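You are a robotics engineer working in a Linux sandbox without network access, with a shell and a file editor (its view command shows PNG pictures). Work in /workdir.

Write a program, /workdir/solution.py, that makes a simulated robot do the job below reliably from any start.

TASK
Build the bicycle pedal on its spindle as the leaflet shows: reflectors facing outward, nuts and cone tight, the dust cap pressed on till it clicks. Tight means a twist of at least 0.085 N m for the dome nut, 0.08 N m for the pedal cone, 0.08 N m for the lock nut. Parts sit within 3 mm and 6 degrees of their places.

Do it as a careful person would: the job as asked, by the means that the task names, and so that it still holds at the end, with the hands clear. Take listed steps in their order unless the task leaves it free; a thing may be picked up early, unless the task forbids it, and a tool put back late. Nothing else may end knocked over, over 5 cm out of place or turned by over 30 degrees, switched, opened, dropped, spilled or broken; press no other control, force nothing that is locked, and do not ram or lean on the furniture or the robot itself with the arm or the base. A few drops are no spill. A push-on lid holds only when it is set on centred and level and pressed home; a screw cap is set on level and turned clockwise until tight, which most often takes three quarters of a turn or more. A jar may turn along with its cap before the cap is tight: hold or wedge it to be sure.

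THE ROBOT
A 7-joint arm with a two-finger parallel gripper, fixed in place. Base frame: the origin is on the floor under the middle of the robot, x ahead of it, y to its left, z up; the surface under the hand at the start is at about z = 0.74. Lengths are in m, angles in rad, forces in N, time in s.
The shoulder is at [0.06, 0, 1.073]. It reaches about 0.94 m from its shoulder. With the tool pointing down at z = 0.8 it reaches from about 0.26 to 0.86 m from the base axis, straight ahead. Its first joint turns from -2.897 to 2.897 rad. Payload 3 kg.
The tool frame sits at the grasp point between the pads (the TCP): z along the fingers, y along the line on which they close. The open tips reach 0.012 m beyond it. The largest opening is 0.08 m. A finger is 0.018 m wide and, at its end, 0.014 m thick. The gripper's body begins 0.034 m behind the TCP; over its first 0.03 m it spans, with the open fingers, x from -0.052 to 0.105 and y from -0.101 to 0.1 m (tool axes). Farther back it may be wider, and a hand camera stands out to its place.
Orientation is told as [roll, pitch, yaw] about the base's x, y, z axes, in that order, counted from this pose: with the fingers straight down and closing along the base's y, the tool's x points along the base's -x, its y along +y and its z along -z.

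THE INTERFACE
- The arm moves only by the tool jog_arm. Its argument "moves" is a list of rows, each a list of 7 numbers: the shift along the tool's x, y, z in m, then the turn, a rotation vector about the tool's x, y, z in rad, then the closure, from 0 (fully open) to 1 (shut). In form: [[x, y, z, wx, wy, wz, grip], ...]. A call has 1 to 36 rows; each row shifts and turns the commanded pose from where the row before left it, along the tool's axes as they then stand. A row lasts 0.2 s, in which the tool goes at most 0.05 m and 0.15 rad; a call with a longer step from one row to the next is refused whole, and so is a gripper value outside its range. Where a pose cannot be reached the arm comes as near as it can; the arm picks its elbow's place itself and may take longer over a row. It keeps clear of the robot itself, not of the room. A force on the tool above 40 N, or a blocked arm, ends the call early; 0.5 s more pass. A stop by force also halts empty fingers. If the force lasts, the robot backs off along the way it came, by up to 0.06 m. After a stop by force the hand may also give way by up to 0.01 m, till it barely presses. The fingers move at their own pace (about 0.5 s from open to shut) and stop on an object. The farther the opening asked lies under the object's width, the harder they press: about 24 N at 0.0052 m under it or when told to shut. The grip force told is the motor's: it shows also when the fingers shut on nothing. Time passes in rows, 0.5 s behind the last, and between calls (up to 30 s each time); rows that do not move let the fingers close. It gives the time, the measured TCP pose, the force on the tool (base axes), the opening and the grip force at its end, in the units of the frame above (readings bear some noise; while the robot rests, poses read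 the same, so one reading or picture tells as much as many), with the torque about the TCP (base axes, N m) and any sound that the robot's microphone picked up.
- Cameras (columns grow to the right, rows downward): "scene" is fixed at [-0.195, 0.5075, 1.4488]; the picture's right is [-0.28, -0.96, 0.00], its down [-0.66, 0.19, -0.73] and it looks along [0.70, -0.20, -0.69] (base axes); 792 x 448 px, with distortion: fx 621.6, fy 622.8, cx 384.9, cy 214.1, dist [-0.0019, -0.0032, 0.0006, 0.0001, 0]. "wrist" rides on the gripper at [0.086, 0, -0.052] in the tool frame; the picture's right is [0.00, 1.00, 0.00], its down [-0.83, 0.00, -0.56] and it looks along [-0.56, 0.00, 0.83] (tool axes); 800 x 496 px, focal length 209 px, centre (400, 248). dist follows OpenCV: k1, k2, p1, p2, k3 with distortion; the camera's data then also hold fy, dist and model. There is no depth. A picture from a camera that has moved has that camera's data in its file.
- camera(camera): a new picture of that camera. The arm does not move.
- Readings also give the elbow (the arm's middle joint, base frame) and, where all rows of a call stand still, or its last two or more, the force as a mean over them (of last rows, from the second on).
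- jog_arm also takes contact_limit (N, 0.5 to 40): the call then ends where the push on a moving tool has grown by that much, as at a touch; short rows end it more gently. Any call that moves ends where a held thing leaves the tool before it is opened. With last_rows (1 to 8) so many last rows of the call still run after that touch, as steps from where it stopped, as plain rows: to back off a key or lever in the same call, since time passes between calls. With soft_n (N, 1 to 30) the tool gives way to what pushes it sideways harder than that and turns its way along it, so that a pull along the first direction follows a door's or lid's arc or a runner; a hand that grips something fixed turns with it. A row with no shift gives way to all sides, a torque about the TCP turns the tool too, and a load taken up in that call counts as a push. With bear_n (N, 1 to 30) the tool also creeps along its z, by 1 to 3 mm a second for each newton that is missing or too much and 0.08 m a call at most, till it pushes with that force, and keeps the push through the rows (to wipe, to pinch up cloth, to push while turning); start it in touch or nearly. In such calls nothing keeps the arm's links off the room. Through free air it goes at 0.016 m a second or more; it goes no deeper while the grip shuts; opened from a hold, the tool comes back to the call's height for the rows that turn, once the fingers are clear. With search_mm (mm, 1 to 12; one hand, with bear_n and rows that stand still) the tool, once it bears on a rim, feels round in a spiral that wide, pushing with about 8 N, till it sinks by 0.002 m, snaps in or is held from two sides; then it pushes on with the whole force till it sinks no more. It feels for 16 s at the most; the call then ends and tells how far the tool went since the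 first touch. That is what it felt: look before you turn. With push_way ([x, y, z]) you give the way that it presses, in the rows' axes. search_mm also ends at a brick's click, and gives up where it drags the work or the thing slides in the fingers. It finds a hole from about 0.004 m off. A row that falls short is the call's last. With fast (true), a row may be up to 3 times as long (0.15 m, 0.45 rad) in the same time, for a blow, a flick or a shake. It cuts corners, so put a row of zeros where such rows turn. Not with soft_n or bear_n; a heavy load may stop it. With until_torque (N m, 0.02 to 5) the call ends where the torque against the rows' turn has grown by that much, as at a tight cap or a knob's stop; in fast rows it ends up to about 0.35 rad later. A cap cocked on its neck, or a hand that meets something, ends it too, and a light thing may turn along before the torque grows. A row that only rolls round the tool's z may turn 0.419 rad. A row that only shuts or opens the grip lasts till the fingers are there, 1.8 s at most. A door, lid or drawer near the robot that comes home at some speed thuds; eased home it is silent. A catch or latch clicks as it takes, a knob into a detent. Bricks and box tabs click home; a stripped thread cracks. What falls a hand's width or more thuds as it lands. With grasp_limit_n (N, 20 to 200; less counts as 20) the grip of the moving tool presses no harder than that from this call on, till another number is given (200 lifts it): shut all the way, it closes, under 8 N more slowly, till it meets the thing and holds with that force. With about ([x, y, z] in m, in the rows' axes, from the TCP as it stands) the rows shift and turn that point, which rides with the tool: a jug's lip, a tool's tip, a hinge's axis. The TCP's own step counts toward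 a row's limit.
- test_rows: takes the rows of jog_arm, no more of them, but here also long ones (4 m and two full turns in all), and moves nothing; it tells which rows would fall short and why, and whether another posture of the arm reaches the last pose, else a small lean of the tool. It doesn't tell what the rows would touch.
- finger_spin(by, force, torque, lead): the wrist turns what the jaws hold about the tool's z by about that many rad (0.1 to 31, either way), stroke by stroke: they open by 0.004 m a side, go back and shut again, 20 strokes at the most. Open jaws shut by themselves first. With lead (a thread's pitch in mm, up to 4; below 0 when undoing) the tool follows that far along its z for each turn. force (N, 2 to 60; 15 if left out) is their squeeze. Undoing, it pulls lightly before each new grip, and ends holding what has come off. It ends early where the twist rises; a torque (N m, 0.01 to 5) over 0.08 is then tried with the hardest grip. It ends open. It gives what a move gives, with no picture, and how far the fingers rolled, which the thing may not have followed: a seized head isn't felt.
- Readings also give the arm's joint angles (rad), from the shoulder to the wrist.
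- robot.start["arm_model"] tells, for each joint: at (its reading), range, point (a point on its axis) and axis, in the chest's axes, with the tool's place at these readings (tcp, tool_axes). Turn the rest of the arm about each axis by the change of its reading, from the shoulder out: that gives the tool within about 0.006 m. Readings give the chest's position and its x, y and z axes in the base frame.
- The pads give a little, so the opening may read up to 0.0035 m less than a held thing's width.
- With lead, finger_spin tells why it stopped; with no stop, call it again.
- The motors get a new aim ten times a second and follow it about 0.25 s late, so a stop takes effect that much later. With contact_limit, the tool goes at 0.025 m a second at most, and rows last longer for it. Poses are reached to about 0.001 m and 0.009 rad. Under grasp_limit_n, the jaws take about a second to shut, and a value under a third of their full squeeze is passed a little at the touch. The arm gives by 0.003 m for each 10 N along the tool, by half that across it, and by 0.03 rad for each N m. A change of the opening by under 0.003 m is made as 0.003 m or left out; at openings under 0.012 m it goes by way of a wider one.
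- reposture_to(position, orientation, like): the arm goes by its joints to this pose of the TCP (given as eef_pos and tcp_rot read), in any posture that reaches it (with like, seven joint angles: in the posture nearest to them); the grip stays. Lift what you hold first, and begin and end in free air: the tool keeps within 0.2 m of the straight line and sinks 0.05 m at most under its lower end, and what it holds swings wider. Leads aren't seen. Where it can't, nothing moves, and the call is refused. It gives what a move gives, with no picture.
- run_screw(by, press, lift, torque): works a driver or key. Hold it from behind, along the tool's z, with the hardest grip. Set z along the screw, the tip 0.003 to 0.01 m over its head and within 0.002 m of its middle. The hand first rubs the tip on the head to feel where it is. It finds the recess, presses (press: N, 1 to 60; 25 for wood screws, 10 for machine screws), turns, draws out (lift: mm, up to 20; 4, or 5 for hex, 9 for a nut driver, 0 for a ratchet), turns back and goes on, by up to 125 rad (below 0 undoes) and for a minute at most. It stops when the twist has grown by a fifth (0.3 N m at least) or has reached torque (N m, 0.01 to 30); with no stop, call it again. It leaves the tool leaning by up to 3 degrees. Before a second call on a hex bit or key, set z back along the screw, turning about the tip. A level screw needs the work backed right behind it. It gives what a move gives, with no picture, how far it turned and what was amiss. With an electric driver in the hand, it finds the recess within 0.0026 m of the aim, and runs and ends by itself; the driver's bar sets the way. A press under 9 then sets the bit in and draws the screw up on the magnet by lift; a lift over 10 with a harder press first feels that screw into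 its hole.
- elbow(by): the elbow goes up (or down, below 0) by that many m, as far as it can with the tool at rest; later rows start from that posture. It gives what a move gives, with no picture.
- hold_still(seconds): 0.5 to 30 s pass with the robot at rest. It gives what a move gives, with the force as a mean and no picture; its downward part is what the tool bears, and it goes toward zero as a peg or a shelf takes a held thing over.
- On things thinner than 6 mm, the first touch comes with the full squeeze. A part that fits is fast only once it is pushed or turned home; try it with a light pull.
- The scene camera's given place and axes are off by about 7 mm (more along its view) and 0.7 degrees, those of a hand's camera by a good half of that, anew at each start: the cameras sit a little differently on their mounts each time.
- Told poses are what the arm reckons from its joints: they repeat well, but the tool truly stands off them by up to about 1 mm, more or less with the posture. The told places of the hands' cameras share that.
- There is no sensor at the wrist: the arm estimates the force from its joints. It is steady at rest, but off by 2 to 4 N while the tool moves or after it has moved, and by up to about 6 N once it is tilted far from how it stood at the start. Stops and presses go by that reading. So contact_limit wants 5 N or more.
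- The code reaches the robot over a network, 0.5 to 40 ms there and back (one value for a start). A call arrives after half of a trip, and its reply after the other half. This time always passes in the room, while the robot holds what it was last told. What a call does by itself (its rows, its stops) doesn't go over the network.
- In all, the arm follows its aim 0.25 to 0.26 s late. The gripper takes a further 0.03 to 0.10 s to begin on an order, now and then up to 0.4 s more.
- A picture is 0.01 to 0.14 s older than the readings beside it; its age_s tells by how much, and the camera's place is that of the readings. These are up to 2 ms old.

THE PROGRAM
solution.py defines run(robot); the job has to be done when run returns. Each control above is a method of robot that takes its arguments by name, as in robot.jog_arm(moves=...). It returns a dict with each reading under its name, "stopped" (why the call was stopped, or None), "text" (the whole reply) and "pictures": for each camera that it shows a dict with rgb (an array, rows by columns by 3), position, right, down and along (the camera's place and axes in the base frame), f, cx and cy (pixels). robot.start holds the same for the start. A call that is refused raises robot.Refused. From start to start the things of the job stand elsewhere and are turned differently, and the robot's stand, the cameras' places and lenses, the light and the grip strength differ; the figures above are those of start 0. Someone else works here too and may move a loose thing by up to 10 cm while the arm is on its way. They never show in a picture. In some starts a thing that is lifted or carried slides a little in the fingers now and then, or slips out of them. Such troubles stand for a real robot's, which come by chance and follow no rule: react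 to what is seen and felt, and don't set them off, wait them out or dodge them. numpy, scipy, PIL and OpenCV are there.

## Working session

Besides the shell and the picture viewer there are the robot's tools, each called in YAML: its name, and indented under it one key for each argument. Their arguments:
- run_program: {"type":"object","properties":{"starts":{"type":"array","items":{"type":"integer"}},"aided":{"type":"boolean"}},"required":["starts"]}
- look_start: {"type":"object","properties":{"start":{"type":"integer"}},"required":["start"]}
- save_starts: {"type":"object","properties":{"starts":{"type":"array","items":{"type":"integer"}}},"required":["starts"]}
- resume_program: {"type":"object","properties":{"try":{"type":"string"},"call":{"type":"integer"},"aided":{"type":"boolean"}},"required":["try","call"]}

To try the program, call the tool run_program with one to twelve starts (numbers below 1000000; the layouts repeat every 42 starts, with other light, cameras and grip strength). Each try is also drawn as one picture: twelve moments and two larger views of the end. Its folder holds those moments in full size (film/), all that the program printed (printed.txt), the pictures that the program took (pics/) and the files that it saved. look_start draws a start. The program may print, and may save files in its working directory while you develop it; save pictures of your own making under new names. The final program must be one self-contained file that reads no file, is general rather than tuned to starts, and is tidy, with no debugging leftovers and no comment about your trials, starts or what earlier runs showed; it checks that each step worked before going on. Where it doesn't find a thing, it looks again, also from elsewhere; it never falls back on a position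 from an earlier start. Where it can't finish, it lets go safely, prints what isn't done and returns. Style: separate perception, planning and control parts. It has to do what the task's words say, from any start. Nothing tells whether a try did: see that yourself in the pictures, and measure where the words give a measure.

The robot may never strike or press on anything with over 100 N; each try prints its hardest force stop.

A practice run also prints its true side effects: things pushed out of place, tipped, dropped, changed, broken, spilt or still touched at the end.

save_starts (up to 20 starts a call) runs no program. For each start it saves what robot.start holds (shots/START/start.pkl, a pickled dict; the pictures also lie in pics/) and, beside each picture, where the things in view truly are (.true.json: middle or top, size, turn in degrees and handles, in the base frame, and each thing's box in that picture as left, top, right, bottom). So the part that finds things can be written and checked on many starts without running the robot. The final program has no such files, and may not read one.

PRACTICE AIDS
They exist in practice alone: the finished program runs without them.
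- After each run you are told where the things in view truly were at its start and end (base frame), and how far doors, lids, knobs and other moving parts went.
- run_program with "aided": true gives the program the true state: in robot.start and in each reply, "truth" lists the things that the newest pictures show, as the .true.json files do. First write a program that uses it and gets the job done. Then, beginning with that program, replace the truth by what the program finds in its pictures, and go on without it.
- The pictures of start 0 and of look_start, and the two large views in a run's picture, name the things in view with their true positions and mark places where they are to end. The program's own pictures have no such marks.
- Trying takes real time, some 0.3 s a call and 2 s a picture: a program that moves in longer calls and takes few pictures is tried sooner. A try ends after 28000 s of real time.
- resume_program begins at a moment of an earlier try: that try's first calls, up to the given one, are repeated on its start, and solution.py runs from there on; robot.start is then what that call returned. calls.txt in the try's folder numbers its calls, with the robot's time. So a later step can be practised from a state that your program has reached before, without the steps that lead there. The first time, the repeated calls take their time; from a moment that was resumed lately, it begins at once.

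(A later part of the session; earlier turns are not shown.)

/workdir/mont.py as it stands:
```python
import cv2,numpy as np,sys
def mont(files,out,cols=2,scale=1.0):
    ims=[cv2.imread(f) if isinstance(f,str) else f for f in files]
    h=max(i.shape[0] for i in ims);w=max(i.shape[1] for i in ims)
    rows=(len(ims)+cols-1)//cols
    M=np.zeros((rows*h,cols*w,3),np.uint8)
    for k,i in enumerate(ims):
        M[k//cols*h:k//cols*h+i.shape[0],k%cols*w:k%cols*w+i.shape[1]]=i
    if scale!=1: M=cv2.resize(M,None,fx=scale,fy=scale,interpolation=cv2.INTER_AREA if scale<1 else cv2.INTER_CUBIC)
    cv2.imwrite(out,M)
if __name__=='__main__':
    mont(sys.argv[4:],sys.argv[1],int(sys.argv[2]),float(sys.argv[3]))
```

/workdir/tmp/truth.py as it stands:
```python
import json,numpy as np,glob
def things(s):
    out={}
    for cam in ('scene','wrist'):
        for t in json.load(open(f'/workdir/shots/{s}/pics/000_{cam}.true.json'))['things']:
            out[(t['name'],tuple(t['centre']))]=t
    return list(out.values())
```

```bash
cd /workdir && cat src/b_fitting.py
```

```text
# ======================================================================================
# Perception
# ======================================================================================

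class View:
    """A picture with its camera. For the hand camera, also the tool's pose and the jaws' opening."""

    def __init__(self, picture, mount=None, gap=None):
        self.image = picture["rgb"].astype(np.float32)
        self.focal = np.array([picture["f"], picture.get("fy", picture["f"])])
        self.centre = np.array([picture["cx"], picture["cy"]]) - 0.5
        axes = np.array([picture["right"], picture["down"], picture["along"]]).T
        self.camera = make_pose(axes, 1000 * np.asarray(picture["position"]))
        self.hand = []
        if mount is not None:
            self.tool = self.camera @ inv(CAMERA_MOUNT)
            self.camera = self.tool @ mount
            self.hand = [(hand_shape(round(gap)), self.tool)]

    @property
    def eye(self):
        return self.camera[:3, 3]

    def project(self, points):
        local = (points - self.eye) @ self.camera[:3, :3]
        return local[..., :2] / local[..., 2:].clip(min=1e-3) * self.focal + self.centre

    def frames(self, pixels, border=3):
        return ((pixels >= border) & (pixels < np.array(self.image.shape[1::-1]) - 1 - border)).all(-1)

    def blocked(self, points, things):
        hidden = np.zeros(len(points), bool)
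        for shape, pose in [*self.hand, *things]:
            back = inv(pose)
            hidden |= shape.hides(carry(back, points), carry(back, self.eye), grow=0.5)
        return hidden

    def silhouettes(self, things):
        """The picture's mask of the hand and the things."""
        mask = np.zeros(self.image.shape[:2], np.uint8)
        for shape, pose in [*self.hand, *things]:
            for points in shape.wireframes:
                points = carry(pose, points)
                points = points[(points - self.eye) @ self.camera[:3, 2] > 2]
                if len(points) > 2:
                    cv2.fillConvexPoly(mask, cv2.convexHull(self.project(points).round().astype(np.int32)), 1)
        return cv2.dilate(mask, np.ones((5, 5)))

    def model_edges(self, shape, pose, things=()):
        """The edge points of a shape that this view can show, their pixels and the edges' normals there."""
        eye = carry(inv(pose), self.eye)
        local, tangents = shape.edges(eye)
        points = carry(pose, local)
        pixels = self.project(points)
        along = self.project(carry(pose, local + 0.1 * tangents)) - pixels
        normals = along[:, ::-1] * [1, -1] / norm(along, axis=1, keepdims=True).clip(min=1e-9)
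        shown = self.frames(pixels) & ~shape.hides(local, eye) & ~self.blocked(points, things)
        return points[shown], pixels[shown], normals[shown]

    def nearest_edges(self, pixels, normals, reach):
        """How far along each normal the picture has an edge, and how distinct that is (0 to 1)."""
        steps = np.arange(-reach - 2, reach + 2.01, 0.25)
        sideways = normals[:, ::-1] * [-1, 1]
        profile = 0
        for offset in (-0.8, 0, 0.8):
            places = (pixels + offset * sideways)[:, None] + steps[:, None] * normals[:, None]
            profile += cv2.remap(self.image, places.astype(np.float32), None, cv2.INTER_CUBIC,
                                 borderMode=cv2.BORDER_REPLICATE) / 3
        slope = 4 * norm(gaussian_filter1d(profile, 2.0, axis=1, order=1), axis=2)
        before, middle, after, steps = slope[:, :-2], slope[:, 1:-1], slope[:, 2:], steps[1:-1]
        peaks = (middle >= before) & (middle > after) & (middle > 3) & (abs(steps) <= reach)
        merit = peaks * np.sqrt(middle) * np.exp(-0.72 * (steps / reach) ** 2)
        best = np.arange(len(pixels)), merit.argmax(1)
        a, b, c = before[best], middle[best], after[best]
        offsets = steps[best[1]] + 0.125 * (a - c) / np.minimum(a - 2 * b + c, -1e-6)
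        return offsets.clip(-reach, reach), peaks[best] * b ** 2 / (b ** 2 + 100)


def nudged(pose, step):
    """The pose shifted along, and turned about, the base's axes at its own origin."""
    return shift(*(pose[:3, 3] + step[:3])) @ turn(*step[3:]) @ shift(*-pose[:3, 3]) @ pose


def edge_equations(view, shape, pose, things, reach):
    """Edge misses in pixels, their weights, and their derivatives by the shape's and the camera's pose."""
    points, pixels, normals = view.model_edges(shape, pose, things)
    if len(points) == 0:
        return np.zeros(0), np.zeros(0), np.zeros((0, 12))
    misses, weights = view.nearest_edges(pixels, normals, reach)
    local = carry(inv(view.camera), points)
    across = normals * view.focal / local[:, 2:]
    by_local = np.c_[across, -(across * local[:, :2]).sum(1) / local[:, 2]]
    by_point = by_local @ view.camera[:3, :3].T
    return misses, weights, np.c_[by_point, np.cross(points - pose[:3, 3], by_point),
                                  -by_local, -np.cross(local, by_local)]


def robust_step(misses, weights, slopes, reach, sigma, so_far):
    """The parameter step that best explains the edge misses, held back by a prior of the given spread."""
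    step = np.zeros(len(sigma))
    for _ in range(5):
        trust = weights / (1 + ((misses - slopes @ step) / (reach / 4)) ** 2) / (reach / 2) ** 2
        normal = (slopes.T * trust) @ slopes + np.diag(sigma ** -2.0)
        step = np.linalg.solve(normal, (slopes.T * trust) @ misses - so_far / sigma ** 2)
    return step


ON_TABLE = np.array([20, 20, 0.15, 1e-5, 1e-5, 0.5])
FINE, COARSE = (2.5, 2, 1.5, 1.5), (6, 5, 4, 3, 2.5, 2, 1.5, 1.5)


def fit_pose(shape, guess, views, sigma=ON_TABLE, reaches=FINE, things=(), axes=np.eye(3), pivot=np.eye(4)):
    """Pulls a shape's edges onto those of the pictures.

    sigma is the guess's spread along axes, and about axes through the shape's own point pivot.
    """
    basis = np.kron(np.eye(2), axes)
    total = np.zeros(6)
    for reach in (*reaches, None):
        pose = nudged(guess @ pivot, basis @ total) @ inv(pivot)
        if reach is None:
            return pose
        misses, weights, slopes = map(np.concatenate, zip(*(edge_equations(v, shape, pose, things, reach)
                                                            for v in views)))
        slopes[:, 3:6] -= np.cross((pose @ pivot - pose)[:3, 3], slopes[:, :3])
        total += robust_step(misses, weights, slopes[:, :6] @ basis, reach, np.asarray(sigma, float), total)


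def agreement(shape, pose, views, things=()):
    """The share of a shape's edges that the pictures show where they should be (0 to 1)."""
    misses, weights, _ = map(np.concatenate, zip(*(edge_equations(v, shape, pose, things, 1.5) for v in views)))
    return np.sum(np.sqrt(weights) * np.exp(-(misses / 0.8) ** 2)) / max(len(misses), 25)


def best_fit(shape, guesses, views, sigma, things=(), **how):
    """Fits from each guess, the likeliest first; returns the pose that agrees best, and its agreement."""
    rough = [fit_pose(shape, guess, views, sigma, (5, 3.5, 2.5), things, **how) for guess in guesses]
    merits = [agreement(shape, pose, views, things) + 0.03 * (i == 0) for i, pose in enumerate(rough)]
    fine = [fit_pose(shape, rough[i], views, sigma, FINE, things, **how) for i in np.argsort(merits)[-3:]]
    return max(((pose, agreement(shape, pose, views, things)) for pose in fine), key=lambda pair: pair[1])


def fit_mount(stand, mount, views, reaches, swing):
    """Pulls the stand's pose and the hand camera's mount onto the views; returns both, and their agreement."""
    sigma = np.array([20, 20, 0.02, 1e-5, 1e-5, 0.5, 10, 10, 10, swing, swing, swing])
    total = np.zeros(12)
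    for reach in (*reaches, None):
        pose, true_mount = nudged(stand, total[:6]), mount @ shift(*total[6:9]) @ turn(*total[9:])
        for view in views:
            view.camera = view.tool @ true_mount
        if reach is None:
            return pose, true_mount, agreement(STAND, pose, views)
        misses, weights, slopes = map(np.concatenate, zip(*(edge_equations(v, STAND, pose, (), reach)
                                                            for v in views)))
        total += robust_step(misses, weights, slopes, reach, sigma, total)


def best_of(results):
    return max(results, key=lambda result: result[-1], default=(None, 0.0))


def calibrate(stand, near, far):
    """Finds the stand's pose and the hand camera's true mount together, from views round the stand and from afar."""
    guesses = [CAMERA_MOUNT @ shift(x, y, z) for x in (-4, 0, 4) for y in (-4, 0, 4) for z in (-7, 0, 7)]
    rough = sorted((fit_mount(stand, mount, near, (5, 4, 3, 2.5), 3e-4) for mount in guesses), key=lambda r: -r[2])
    stand, mount, _ = best_of(fit_mount(*result[:2], near, (3, 2.5, 2, 1.5), 0.002) for result in rough[:4])
    return fit_mount(stand, mount, near + far, (2.5, 2, 2, 1.5, 1.5, 1.5), 0.01)
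```

```bash
cd /workdir && cat src/c_search.py; cat tmp/s3.py tmp/lib.py
```

```text
TABLE_RGB = np.array([101, 130, 110], np.float32)
SOFTNESS = (0.05, 0.05, 0.12)
# Ranges of redness, yellowness and brightness, in a picture that is balanced on the green of the table.
COLOURS = {
    "table": [((-0.34, -0.14), (0.07, 0.27), (0.4, 1.7))],
    "steel": [((-0.11, 0.07), (-0.07, 0.11), (0.76, 9))],
    "black": [((-0.25, 0.15), (-0.07, 0.25), (-1, 0.38)), ((-0.11, 0.08), (-0.06, 0.11), (-1, 0.8))],
    "dark steel": [((-0.25, 0.15), (-0.07, 0.25), (-1, 0.42)), ((-0.11, 0.08), (-0.08, 0.11), (-1, 1.1))],
    "blue": [((-0.2, -0.03), (-0.28, -0.06), (0.2, 0.9))],
    "wood": [((0.13, 0.37), (0.16, 0.44), (0.35, 1.7))],
    "brass": [((-0.08, 0.33), (0.4, 1.0), (0.2, 9))],
    "pale brass": [((0.02, 0.2), (0.06, 0.33), (0.8, 9))],
    "orange": [((0.38, 1.5), (0.3, 1.2), (0.2, 9))],
}


def table_rgb(views):
    pixels = np.concatenate([view.image[::3, ::3].reshape(-1, 3) for view in views])
    red, green, blue = (pixels + 4).T
    greenish = pixels[(green > 1.13 * red) & (green > 1.1 * blue)]
    return np.median(greenish, axis=0) if len(greenish) > 100 else TABLE_RGB


def colour_map(image, colour):
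    """How surely each pixel of a balanced picture has that colour (0 to 1)."""
    red, green, blue = cv2.split(image)
    level = (red + green + blue) / 3
    features = (red - green) / (level + 12), (green - blue) / (level + 12), level / float(TABLE_RGB.mean())
    return np.max([np.min([np.minimum(value - low, high - value) / soft + 0.5
                           for value, (low, high), soft in zip(features, ranges, SOFTNESS)], axis=0)
                   for ranges in COLOURS[colour]], axis=0).clip(0, 1)


def grid(centre, radius, step):
    span = np.arange(-radius, radius + step / 2, step)
    return np.stack([*np.meshgrid(span, span, indexing="ij"), np.zeros((len(span),) * 2)], -1) + centre


class Evidence:
    """Views that are asked together which colour a point in the room has. Screens are left out of them."""

    def __init__(self, views, screens=()):
        self.views = views
        self.clear = [1 - view.silhouettes(screens).astype(np.float32) for view in views]
        greens = {mounted: table_rgb([view for view in views if bool(view.hand) == mounted])
                  for mounted in {bool(view.hand) for view in views}}
        self.images = [view.image * (TABLE_RGB / greens[bool(view.hand)]) for view in views]
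        self.maps = {}

    def readings(self, colour, points):
        """For each view, how surely a table of points has the colour, and how well the view shows them."""
        if colour not in self.maps:
            self.maps[colour] = [np.dstack([colour_map(image, colour) * clear, clear])
                                 for image, clear in zip(self.images, self.clear)]
        points = points.astype(np.float32)
        for view, layers in zip(self.views, self.maps[colour]):
            local = cv2.transform(points, inv(view.camera)[:3])
            depth = local[..., 2].clip(min=1)
            columns, rows = (local[..., i] / depth * float(view.focal[i]) + float(view.centre[i]) for i in (0, 1))
            sure, shown = cv2.split(cv2.remap(layers, columns, rows, cv2.INTER_LINEAR))
            yield sure, shown, float(view.focal[0]) / depth.clip(min=150)

    def share(self, colour, points):
        """The share of the views that show the points in the colour; sharper views count more."""
        total, weight = 0, 0.05
        for sure, shown, sharpness in self.readings(colour, points):
            total, weight = total + sure * sharpness, weight + shown * sharpness
        return total / weight

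    def ever(self, colour, points):
        """How surely any one view shows the points in the colour."""
        return np.max([sure * (sharpness > 0.3) for sure, _, sharpness in self.readings(colour, points)], axis=0)

    def peaks(self, colour, centre, radius, size, least):
        """Places on the level of centre where a patch of about that size has the colour, the surest first."""
        points = grid(centre, radius, size / 4)
        level = cv2.GaussianBlur(self.share(colour, points) ** 2, (0, 0), 1.2)
        found = (level == cv2.dilate(level, np.ones((7, 7)))) & (level > least)
        return points[found][np.argsort(-level[found])]

    def match(self, pattern, poses):
        """How well a pattern of (points, colour, weight) fits at each of the poses."""
        return sum(weight * (self.share(colour, points @ poses[:, :3, :3].swapaxes(1, 2) + poses[:, None, :3, 3])
                             ** 2).mean(1) for points, colour, weight in pattern)

    def search(self, pattern, centre, radius, yaws, rounds=3):
        """The best upright pose of a pattern near centre, and its match."""
        yaws, step = np.array(yaws, float), radius / 3
        spread = np.ptp(yaws) / max(len(yaws) - 1, 1)
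        for _ in range(rounds):
            places = grid(centre, radius, step).reshape(-1, 3)
            poses = np.repeat([turn(z=yaw) for yaw in yaws], len(places), axis=0)
            poses[:, :3, 3] = np.tile(places, (len(yaws), 1))
            scores = self.match(pattern, poses)
            best = poses[scores.argmax()]
            centre, radius, step, spread = best[:3, 3], step, step / 2, spread / 2
            yaws = np.unique(yaw_of(best) + spread * np.arange(-2, 3))
        return best, scores.max()


def probes(shape, pose, near, far, count=70, tops_only=False):
    """Points over the ground whose distance from a shape lies in a range; inside, it is below zero."""
    corners = carry(pose, shape.skeleton)
    low, high = corners.min(0) - max(far, 0), corners.max(0) + max(far, 0)
    points = np.random.default_rng(0).uniform(np.r_[low[:2], max(low[2], 0)], high, (40000, 3))
    distances = shape.distance(carry(inv(pose), points))
    points = points[(distances > near) & (distances < far)]
    if tops_only:
        points = points[shape.distance(carry(inv(pose), points + [0, 0, 2.5])) > 0]
    return points[:count]


def rim(corners, margin, z=0.0, count=12):
    """Points round a rectangle, a margin outside it."""
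    corners = corners + margin * np.sign(corners - corners.mean(0))
    points = np.concatenate([np.linspace(a, b, count, endpoint=False) for a, b in zip(corners, np.roll(corners, 1, 0))])
    return np.c_[points, np.full(len(points), z)]


def stand_pattern():
    return [(probes(STAND, np.eye(4), -2, -0.5, tops_only=True), "blue", 0.5), (rim(STAND_BASE, -5, 7), "blue", 0.5),
            (rim(STAND_BASE, 8), "blue", -1.0), (rim(STAND_BASE, 12), "table", 0.3)]


def tray_pattern():
    pattern = [(rim(TRAY_BOARD, -7, 9.5), "wood", 0.7), (rim(TRAY_BOARD, 8), "wood", -0.7)]
    for kind, place in TRAY_PLACES[2:]:
        pattern.append((probes(kind.shape, place, -9, -0.5, 30), kind.colour, 0.3))
    return pattern


def leaflet_pattern():
    across, up = np.meshgrid(np.linspace(-202, 202, 16), [0.03, 0.2, 0.5, 0.8, 0.97])
    sheet = np.c_[across.ravel(), 165 * up.ravel(), 265 * up.ravel()]
    front = np.c_[across[0], np.full(16, -10), np.zeros(16)]
    sides = np.array([[222 * side, y, 0] for side in SIDES for y in (-10, 0, 10, 20)])
    return [(sheet, "steel", 0.3), (sheet[:16], "steel", 0.3), (sheet, "table", -1.0), (sheet[:16], "table", -0.5),
            (front, "table", 0.4), (sides, "table", 0.3)]


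STAND_PATTERN, TRAY_PATTERN, LEAFLET_PATTERN = stand_pattern(), tray_pattern(), leaflet_pattern()


def on_table(point):
    return np.array([point[0], point[1], TABLE_Z])


def find_tray(evidence, centre, radius):
    seeds = evidence.peaks("wood", on_table(centre) + [0, 0, 10], radius, 80, 0.1)[:8]
    return best_of(evidence.search(TRAY_PATTERN, on_table(seed), 75, np.arange(24) * pi / 12, 4) for seed in seeds)


def find_stand(evidence, tray):
    seeds = evidence.peaks("blue", on_table(tray[:3, 3]) + [0, 0, 12], 330, 50, 0.05)[:5]
    return best_of(evidence.search(STAND_PATTERN, on_table(seed), 30, np.arange(12) * pi / 12, 4) for seed in seeds)


def find_leaflet(evidence, stand):
    """The leaflet stands behind the work and faces the robot."""
    yaws = bearing_of(stand[:3, 3]) - pi / 2 + np.arange(-9, 10) * pi / 18
    seeds = grid(stand[:3, 3], 280, 140).reshape(-1, 3)
    rough = sorted((evidence.search(LEAFLET_PATTERN, seed, 60, yaws, 1) for seed in seeds), key=lambda pair: -pair[1])
    return best_of(evidence.search(LEAFLET_PATTERN, pose[:3, 3], 45, yaw_of(pose) + np.arange(-2, 3) * 0.08, 4)
                   for pose, _ in rough[:3])


def own_points(kind, pose):
    """Points that have a part's colour from wherever they are seen. Upright steel faces only mirror the table."""
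    points = probes(kind.shape, pose, -99, -0.8, 400, tops_only=kind.colour == "steel")
    return points[norm(carry(inv(pose), points)[:, :2], axis=1) > kind.bore][:70]


@lru_cache
def part_pattern(kind, rest):
    pose = kind.rests[rest]
    return [(own_points(kind, pose), kind.colour, 1.0), (probes(kind.shape, pose, 2, 5), kind.colour, -1.0)]


def surroundings(shape, pose, margin=9.0):
    """Points on the table a margin outside a shape's footprint."""
    footprint, ways = carry(pose, shape.skeleton)[:, :2], polygon(1, 32)
    return np.c_[footprint[(ways @ footprint.T).argmax(1)] + margin * ways, np.full(32, TABLE_Z)]


def lookalikes(kind, pose):
    """The poses in which a part fills about the same room."""
    if kind.period < 2 * pi and tilt_of(pose) < 1:
        return [pose]
    middle = shift(*kind.shape.middle)
    spins = QUARTERS[::1 if kind is TREAD_KIND else 2] if kind.period == 2 * pi else (0,)
    flips = (np.eye(4), turn(x=pi)) if kind in (TREAD_KIND, DOME_KIND, CONE_KIND, CAP_KIND) else (np.eye(4),)
    poses = [pose @ middle @ turn(z=spin) @ flip @ inv(middle) for flip in flips for spin in spins]
    return poses if tilt_of(pose) > 1 else poses[:len(spins)]


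def settle(kind, guesses, views, screens):
    """The pose of a resting part that the nearest views bear out best, and its agreement with them."""
    middle = carry(guesses[0], [kind.shape.middle])
    views = [view for view in views if view.frames(view.project(middle), 8)[0] and not view.blocked(middle, screens)[0]]
    views = sorted(views, key=lambda view: norm(view.eye - middle))[:4]
    if not views:
        return guesses[0], 0.0
    standing = tilt_of(guesses[0]) < 0.5
    sigma = ON_TABLE * [1, 1, 1, 1, 1, 1e-4 if standing and not kind.period else 1]
    if kind is REFLECTOR_KIND and standing:
        sigma = np.array([5, 5, 0.2, 0.015, 0.015, 0.15])
    return best_fit(kind.shape, guesses, views, sigma, screens, pivot=shift(*kind.shape.middle))


def sightings(evidence, kind, rests, seed, screens):
    """(pose, merit) for each way of resting in which a part of that kind may be near the seed."""
    for rest in rests:
        period = kind.period if rest == 0 else 2 * pi
        yaws = np.arange(0, period - 0.01, pi / 12) if period else [0]
        footprint = norm(carry(kind.rests[rest], kind.shape.skeleton)[:, :2], axis=1).max()
        pose, match = evidence.search(part_pattern(kind, rest), seed, 0.8 * footprint, yaws, 4)
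        pose = pose @ kind.rests[rest]
        around = surroundings(kind.shape, pose)
        covered = np.any([shape.distance(carry(inv(at), around + [0, 0, 2])) < 5 for shape, at in screens], axis=0)
        bare = np.maximum(evidence.ever("table", around[None])[0], covered).mean()
        if match > 0.2 and bare > 0.55:
            pose, score = settle(kind, lookalikes(kind, pose), evidence.views, screens)
            yield pose, match + score - 0.6 * (1 - bare)


def find_parts(views, parts, centre, screens, any_way):
    """Gives each of the lost parts the best sighting of its kind on the table, if there is a convincing one."""
    evidence, found = Evidence(views, screens), []
    for colour in sorted({part.kind.colour for part in parts}):
        seeds = evidence.peaks(colour, on_table(centre) + [0, 0, 5], 520, 12, 0.1)[:60]
        if len(seeds):
            seeds = seeds[evidence.share("table", seeds[:, None] + np.c_[polygon(32, 16), [-5] * 16]).mean(1) > 0.2]
        for kind in {part.kind.name: part.kind for part in parts if part.kind.colour == colour}.values():
            rests = range(len(kind.rests) if any_way else 1)
            found += [(kind, *sighting) for seed in seeds
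                      for sighting in sightings(evidence, kind, rests, on_table(seed), screens)]
    taken = []
    for kind, pose, merit in sorted(found, key=lambda sighting: -sighting[2]):
        part = next((part for part in parts if part.lost and part.kind is kind), None)
        middle = carry(pose, kind.shape.middle)
        if merit > 0.85 and part and all(shape.distance(carry(inv(at), middle)) > 4 for shape, at in taken):
            part.pose, part.lost, part.place = pose, False, None
            taken.append((kind.shape, pose))
            note('found', kind.name, ps(pose), '%.2f' % merit)  #D
exec(open('tmp/lib.py').read())
import time
cal=pickle.load(open('tmp/cal.pkl','rb'))
NAME={'pedal frame':FRAME_KIND,'rubber tread':TREAD_KIND,'dome nut':DOME_KIND,'pedal cone':CONE_KIND,'lock nut':LOCK_NUT_KIND,'dust cap':CAP_KIND}
for s in cal:
    S=shots('024_start%d'%s); tray,_,lf=S[0]['found']; st,m=cal[s]; V=[view(p,m) for p in S]; t0=time.time()
    E=Evidence(V); tray=E.search(TRAY_PATTERN,tray[:3,3],12,yaw_of(tray)+np.arange(-2,3)*.04,3)[0]; lf=E.search(LEAFLET_PATTERN,lf[:3,3],15,yaw_of(lf)+np.arange(-2,3)*.03,3)[0]
    tray2=fit_pose(TRAY,tray,V,ON_TABLE,COARSE)
    P=[Part(k,st,lost=True) for k in LOOSE_KINDS]; NOTES.clear()
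    find_parts(V,P,st[:3,3],[(STAND,st),(LEAFLET,lf),(TRAY,tray)]+[(k.shape,tray@p) for k,p in TRAY_PLACES],len(sys.argv)>1)
    T=[(NAME[t['name']],1000*np.array(t['centre']),D(t['yaw'])) for t in things(s) if t['name'] in NAME]
    out=[]
    for p in P:
        k,c,y=min((t for t in T if t[0] is p.kind),key=lambda t:norm(t[1]-carry(p.pose,p.kind.shape.middle)))
        out.append(k.name[:4]+(' LOST' if p.lost else ' %.0f'%norm((c-carry(p.pose,k.shape.middle))[:2])+('/%.0f'%np.degrees(wrap(yaw_of(p.pose)-y,k.period)) if k.period else '')+(' TILT' if tilt_of(p.pose)>.1 else '')))
    pl=[t for t in things(s) if t['name']=='end plate'][0]
    print(s,'%.0fs'%(time.time()-t0),', '.join(out),'min merit',min(n[-4:] for n in NOTES),'tray',(tray[:2,3]-1000*np.array(pl['centre'][:2])).round(),(tray2[:2,3]-1000*np.array(pl['centre'][:2])).round(), ps(lf@shift(y=96.5)) if s in(10,35) else '')
import sys,pickle,glob
sys.path.insert(0,'/workdir'); sys.path.insert(0,'/workdir/tmp')
NOTES=[]
def note(*a): NOTES.append(' '.join(map(str,a)))
def tag(t): pass
for f in sorted(glob.glob('/workdir/src/*.py')): exec(open(f).read())
from mont import mont
from truth import things
D=np.radians
def start(s): return pickle.load(open(f'/workdir/shots/{s}/start.pkl','rb'))
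def tool_of(r): return make_pose(Rotation.from_euler("xyz", r["tcp_rot"]).as_matrix() @ POINTING_DOWN[:3, :3], 1000*np.array(r['eef_pos']))
def ps(T): return '(%.2f %.2f %.2f yaw %.1f tilt %.1f %.1f)'%(*T[:3,3],np.degrees(yaw_of(T)),np.degrees(T[0,2]),np.degrees(T[1,2]))
MOUNT8=CAMERA_MOUNT@shift(.71,-.55,4.26)@turn(0,-.00113,-.0017)
def shots(run): return pickle.load(open(sorted(glob.glob('/workdir/runs/'+run+'*'),key=len)[0]+'/shots.pkl','rb'))
def view(p,mount=MOUNT8): return View(p,mount,1000*p['read']['finger_gap'])
def overlay(v,items,sc=3,pad=25,box=None,label='',rot=True,occl=()):
    im=cv2.resize((255*(v.image[...,::-1]/255)**.75).astype(np.uint8),None,fx=sc,fy=sc,interpolation=cv2.INTER_CUBIC); allp=[]
    for sh,P in items:
        _,px,_=v.model_edges(sh,P,occl); allp.append(px)
        for q in (px+.5)*sc: cv2.circle(im,(int(q[0]),int(q[1])),1,(0,0,255),-1)
    allp=np.concatenate(allp)
    if box is None:
        if len(allp)==0: return np.zeros((20,20,3),np.uint8)
        box=np.r_[allp.min(0)-pad,allp.max(0)+pad].clip(0).astype(int)
    x0,y0,x1,y1=np.array(box)*sc; im=im[y0:y1,x0:x1]
    im=cv2.rotate(im,cv2.ROTATE_180) if rot else im.copy(); cv2.putText(im,label,(4,16),0,.55,(0,255,255),2); return im
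```

```bash
cd /workdir && cat src/d_planning.py src/e_arm.py dev.py mk.sh
```

```text
# ======================================================================================
# Planning
# ======================================================================================

UPPER_ARM, FOREARM, HAND_LENGTH, WRIST_OFFSET = 326.6, 392.8, 207.0, 88.0
TWIST_RANGE = (-2.08, 3.6)
SPARE_GAP = 14.0


def wrist_of(tool):
    axis, outward = tool[:3, 2], tool[:3, 3] - SHOULDER
    outward -= (outward @ axis) * axis
    return tool[:3, 3] - HAND_LENGTH * axis - WRIST_OFFSET * outward / norm(outward)


def reach_left(tool):
    return UPPER_ARM + FOREARM - norm(wrist_of(tool) - SHOULDER)


def reachable(tool, spare=4.0):
    return (reach_left(tool) >= spare and norm(tool[:2, 3]) > 290
            and TWIST_RANGE[0] <= twist_of(tool) <= TWIST_RANGE[1])


def drawn_in(tool, spare=8.0):
    """The pose, brought toward the shoulder as far as the arm's length demands."""
    inward = upright(0, 0, 0, bearing_of(tool[:3, 3]))[:3, 0] * -2
    while reach_left(tool) < spare:
        tool = shift(*inward) @ tool
    return tool


def arm_balls(tool):
    """Centres and radii of balls that fill the wrist and the forearm."""
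    wrist = wrist_of(tool)
    way = SHOULDER - wrist
    span = min(norm(way), UPPER_ARM + FOREARM)
    way /= norm(way)
    up = np.array([0, 0, 1]) - way[2] * way
    along = (FOREARM ** 2 - UPPER_ARM ** 2 + span ** 2) / (2 * span)
    elbow = wrist + along * way + np.sqrt(max(FOREARM ** 2 - along ** 2, 0)) * up / norm(up)
    column = carry(tool, [[0, 0, -130], [0, 0, -170], [0, 0, -207], [0, 0, -240]])
    return np.r_[column, np.linspace(wrist, elbow, 10)], np.r_[62, 55, 60, 60, 75, [68] * 9]


def gap_between(shape, pose, other, other_pose):
    apart = norm(carry(pose, shape.middle) - carry(other_pose, other.middle)) - shape.radius - other.radius
    if apart > 25:
        return apart
    relative = inv(other_pose) @ pose
    return min(other.distance(carry(relative, shape.skeleton)).min(),
               shape.distance(carry(inv(relative), other.skeleton)).min())


def clearances(tool, gap, obstacles, load=()):
    """How far the hand, the arm and the load stay from each obstacle, and the hand's body from the table."""
    bodies = [(hand_shape(round(gap)), tool), (CAMERA_HOUSING, tool), *((shape, tool @ hold) for shape, hold in load)]
    centres, radii = arm_balls(tool)
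    body = np.r_[hand_shape(0).corners[0], hand_shape(0).corners[1], CAMERA_HOUSING.corners[0]]
    found = [carry(tool, body)[:, 2].min() - TABLE_Z]
    for shape, pose in obstacles:
        links = (shape.distance(carry(inv(pose), centres)) - radii).min()
        found.append(min(links, *(gap_between(*body, shape, pose) for body in bodies)))
    return np.array(found)


def crowding(distances, wanted=15.0):
    """A cost that grows as obstacles come nearer than wanted, and steeply once they touch."""
    return np.sum((1 - distances / wanted).clip(min=0) ** 2) + 10 * np.sum((2.5 - distances).clip(min=0))


def cheapest(options, extra_cost):
    """Of (cost, option) pairs the option whose cost is least once extra_cost, which is slow to find, is added."""
    best, least = None, np.inf
    for cost, option in sorted(options, key=lambda pair: pair[0]):
        if cost >= least:
            break
        cost += extra_cost(option)
        if cost < least:
            best, least = option, cost
    return best, least


def twist_cost(tool):
    return 0.3 * ((twist_of(tool) - TWIST_MIDDLE) / TWIST_SPAN) ** 4


def between(start, goal, share):
    swivel = swivel_between(start, goal)
    spin = rotvec(inv(start) @ turn(z=-swivel) @ goal)
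    return nudged(start, share * np.r_[(goal - start)[:3, 3], 0, 0, swivel]) @ turn(*(share * spin))


def path_length(start, goal, stride, sweep):
    """Into how many steps of at most stride and sweep the way between two poses divides."""
    swivel = swivel_between(start, goal)
    spin = norm(rotvec(inv(start) @ turn(z=-swivel) @ goal))
    return max(1, int(np.ceil(max(norm((goal - start)[:3, 3]) / stride, (abs(swivel) + spin) / sweep) - 1e-6)))


def route(start, goal, gap, obstacles, load=()):
    """Waypoints up, across and down to the goal, at the lowest height that clears everything."""
    best, most = None, -np.inf
    lowest = max(start[2, 3], goal[2, 3])
    for height in [*np.arange(lowest, 1130, 25), max(lowest, 1130)]:
        a, b = (drawn_in(shift(z=height - pose[2, 3]) @ pose, min(8, reach_left(pose))) for pose in (start, goal))
        count = path_length(a, b, 20, 0.2)
        room = np.inf
        for share in np.arange(count + 1) / count:
            room = min(room, clearances(between(a, b, share), gap, obstacles, load).min())
            if room < most:
                break
        if room > most:
            best, most = [a, b, goal], room
        if most > 18:
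            break
    return best


def holds_for_fitting(kind):
    """The part's poses in the tool frame that it can be fitted with."""
    headings = kind.headings or np.arange(24) * pi / 12
    return [inv(tool_pose((0, 0, kind.grip_height), heading)) for heading in headings]


def tipped_outward(tool, angle):
    """The pose with the fingertips swung away from the shoulder, about the TCP."""
    bearing = bearing_of(tool[:3, 3])
    return nudged(tool, np.r_[0, 0, 0, angle * np.sin(bearing), -angle * np.cos(bearing), 0])


def grasp_for_fitting(kind, pose, obstacles, use_cost):
    """The best tool pose to take a standing part in a hold that suits its fitting, or None."""
    options = []
    for hold in holds_for_fitting(kind):
        for slant in np.arange(0, kind.slant + 1e-6, 0.017):
            tool = tipped_outward(pose @ inv(hold), slant)
            if reachable(tool):
                sideways = abs(tool[2, 1])
                options.append((twist_cost(tool) + 5 * slant + 20 * sideways + use_cost(hold), tool))
                break
    tool, cost = cheapest(options, lambda tool: crowding(clearances(tool, kind.width + SPARE_GAP, obstacles)))
    return tool if cost < 10 else None


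# ======================================================================================
# Control
# ======================================================================================

class Dropped(Exception):
    """The held part has left the fingers."""


class Setback(Exception):
    """A step went wrong in a way that another attempt may mend."""


class Arm:
    """Moves the hand to poses in the base frame, keeping track of the pose last commanded."""

    def __init__(self, robot):
        self.robot, self.reading = robot, robot.start
        self.mount = CAMERA_MOUNT
        self.closure = float(np.clip(1 - self.gap / OPEN, 0, 1)) if self.reading["grasp_force"] < 5 else 1.0
        self.offset = np.zeros(3)
        self.aim = self.measured

    @property
    def gap(self):
        return 1000 * self.reading["finger_gap"]

    @property
    def force(self):
        return np.array(self.reading["wrist_force"])

    @property
    def measured(self):
        """The tool's pose by the last reading, shifted into the frame in which the hand camera is told."""
        axes = Rotation.from_euler("xyz", self.reading["tcp_rot"]).as_matrix() @ POINTING_DOWN[:3, :3]
        return make_pose(axes, 1000 * np.array(self.reading["eef_pos"]) + self.offset)

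    def look(self):
        view = View(self.robot.camera(camera="wrist")["pictures"]["wrist"], self.mount, self.gap)
        change = 0.8 * (view.tool - self.measured)[:3, 3]
        self.offset = self.offset + change
        self.aim = shift(*change) @ self.aim
        return view

    def rows_to(self, goals, stride, sweep):
        """Rows that lead straight from goal to goal, and the commanded pose after each."""
        rows, poses = [], [self.aim]
        for goal in goals:
            start = poses[-1]
            count = path_length(start, goal, stride, sweep)
            for share in np.arange(1, count + 1) / count:
                step = inv(poses[-1]) @ between(start, goal, share)
                slide, swing = step[:3, 3].round(1), rotvec(step).round(3)
                rows.append([*map(float, slide / 1000), *map(float, swing), self.closure])
                poses.append(poses[-1] @ shift(*slide) @ turn(*swing))
        return rows, poses

    def move(self, *goals, stride=40.0, sweep=0.14, sync=True, **limits):
        """Returns whether the hand came to the last goal without a stop."""
        rows, poses = self.rows_to(goals, stride, sweep)
        for first in range(0, len(rows), 36):
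            self.reading = self.robot.jog_arm(moves=rows[first:first + 36], **limits)
            stop = self.reading["stopped"]
            if stop:
                self.aim = self.stop_pose(poses[first:first + 37]) if "row's line" in stop else self.measured
                if "left the tool" in stop:
                    raise Dropped
                return False
        self.aim = poses[-1]
        slack = (self.measured - self.aim)[:3, 3]
        self.aim = shift(*(0.3 * slack * (sync and norm(slack) < 1.5))) @ self.aim
        return True

    def stop_pose(self, poses):
        """After a touch, the commanded pose is that point of the rows' path which lies nearest to the tool."""
        measured, options = self.measured, []
        for start, end in zip(poses, poses[1:]):
            way, rest = (np.r_[step[:3, 3], 100 * rotvec(step)] for step in (inv(start) @ end, inv(start) @ measured))
            share = np.clip(way @ rest / max(way @ way, 1e-9), 0, 1)
            options.append((norm(rest - share * way), between(start, end, share)))
        miss, pose = min(options, key=lambda option: option[0])
        return pose if miss < 3 else measured

    def go(self, *goals, **options):
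        """Moves through free air, and makes sure of having arrived."""
        for _ in range(3):
            if not self.move(*goals, goals[-1], **options):
                raise Setback(f"the arm was stopped: {self.reading['stopped']}")
            miss = inv(self.aim) @ self.measured
            if norm(miss[:3, 3]) < 1.6 and norm(rotvec(miss)) < 0.013:
                return
            self.aim, goals = self.measured, goals[-1:]
        if norm(miss[:3, 3]) > 4:
            raise Setback("the arm does not reach its goal")

    def jaws(self, gap, **limits):
        self.closure = float(np.clip(1 - gap / OPEN, 0, 1))
        self.reading = self.robot.jog_arm(moves=[[0.0] * 6 + [self.closure]], **limits)

    def spin(self, **how):
        """One call of the robot's own nut turning, which ends with open jaws."""
        self.reading = self.robot.finger_spin(**how)
        self.aim, self.closure = self.measured, float(np.clip(1 - self.gap / OPEN, 0, 1))

# ---- development helpers ----
import pickle,time
T0=time.time()
SHOTS=[]; LOG=open('log.txt','w')
class Spy:
    def __init__(s,robot): s.r=robot; s.start=robot.start; s.Refused=robot.Refused; s.last=robot.start; s.n=0
    def __getattr__(s,name):
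        def call(**kw):
            d=getattr(s.r,name)(**kw); s.n+=1
            if name=='camera':
                p=dict(d['pictures'][kw['camera']]); p['tag']=str(s.n); p['cam']=kw['camera']; p['read']={k:v for k,v in s.last.items() if k not in('pictures','truth')}; p['truth']=d.get('truth'); SHOTS.append(p)
                LOG.write('%d camera %s shot %d\n'%(s.n,kw['camera'],len(SHOTS)-1))
            else:
                if 'eef_pos' in d: s.last=d
                LOG.write('%d r%.0f %s %s %s\n'%(s.n,time.time()-T0,name,{k:(len(v) if k=='moves' else v) for k,v in kw.items()},brief(d)))
            LOG.flush(); return d
        return call
def brief(d):
    if 'eef_pos' not in d: return d['text']
    x={k:v for k,v in d.items() if k not in ('stopped','text','time','eef_pos','tcp_rot','wrist_force','moment','finger_gap','grasp_force','joint angles','elbow',"joints allow a turn about the tool's z of",'chest position','chest axes','pictures','truth','mean force','arm_model')}
    return 't%.0f %s %s F%s M%s g%.1f/%.0f %s'%(d['time'],np.round(np.array(d['eef_pos'])*1000,1),d['tcp_rot'],d['wrist_force'],d['moment'],d['finger_gap']*1000,d['grasp_force'],str(x).replace('; the commanded pose now lies on the row\'s line, as far along as the tool got','').replace('the force on the tool changed by as much as was asked','touch') if x else '')
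def dump(): pickle.dump(SHOTS,open('shots.pkl','wb'))
def tag(t): SHOTS[-1]['tag']=t
def ps(T): return '(%.2f %.2f %.2f yaw %.1f tilt %.1f %.1f)'%(*T[:3,3],np.degrees(yaw_of(T)),np.degrees(T[0,2]),np.degrees(T[1,2]))

def note(*a): LOG.write('# '+' '.join(map(str,a))+'\n'); LOG.flush()
D=np.radians
cat src/*.py dev.py exp8.py body.py > solution.py
```

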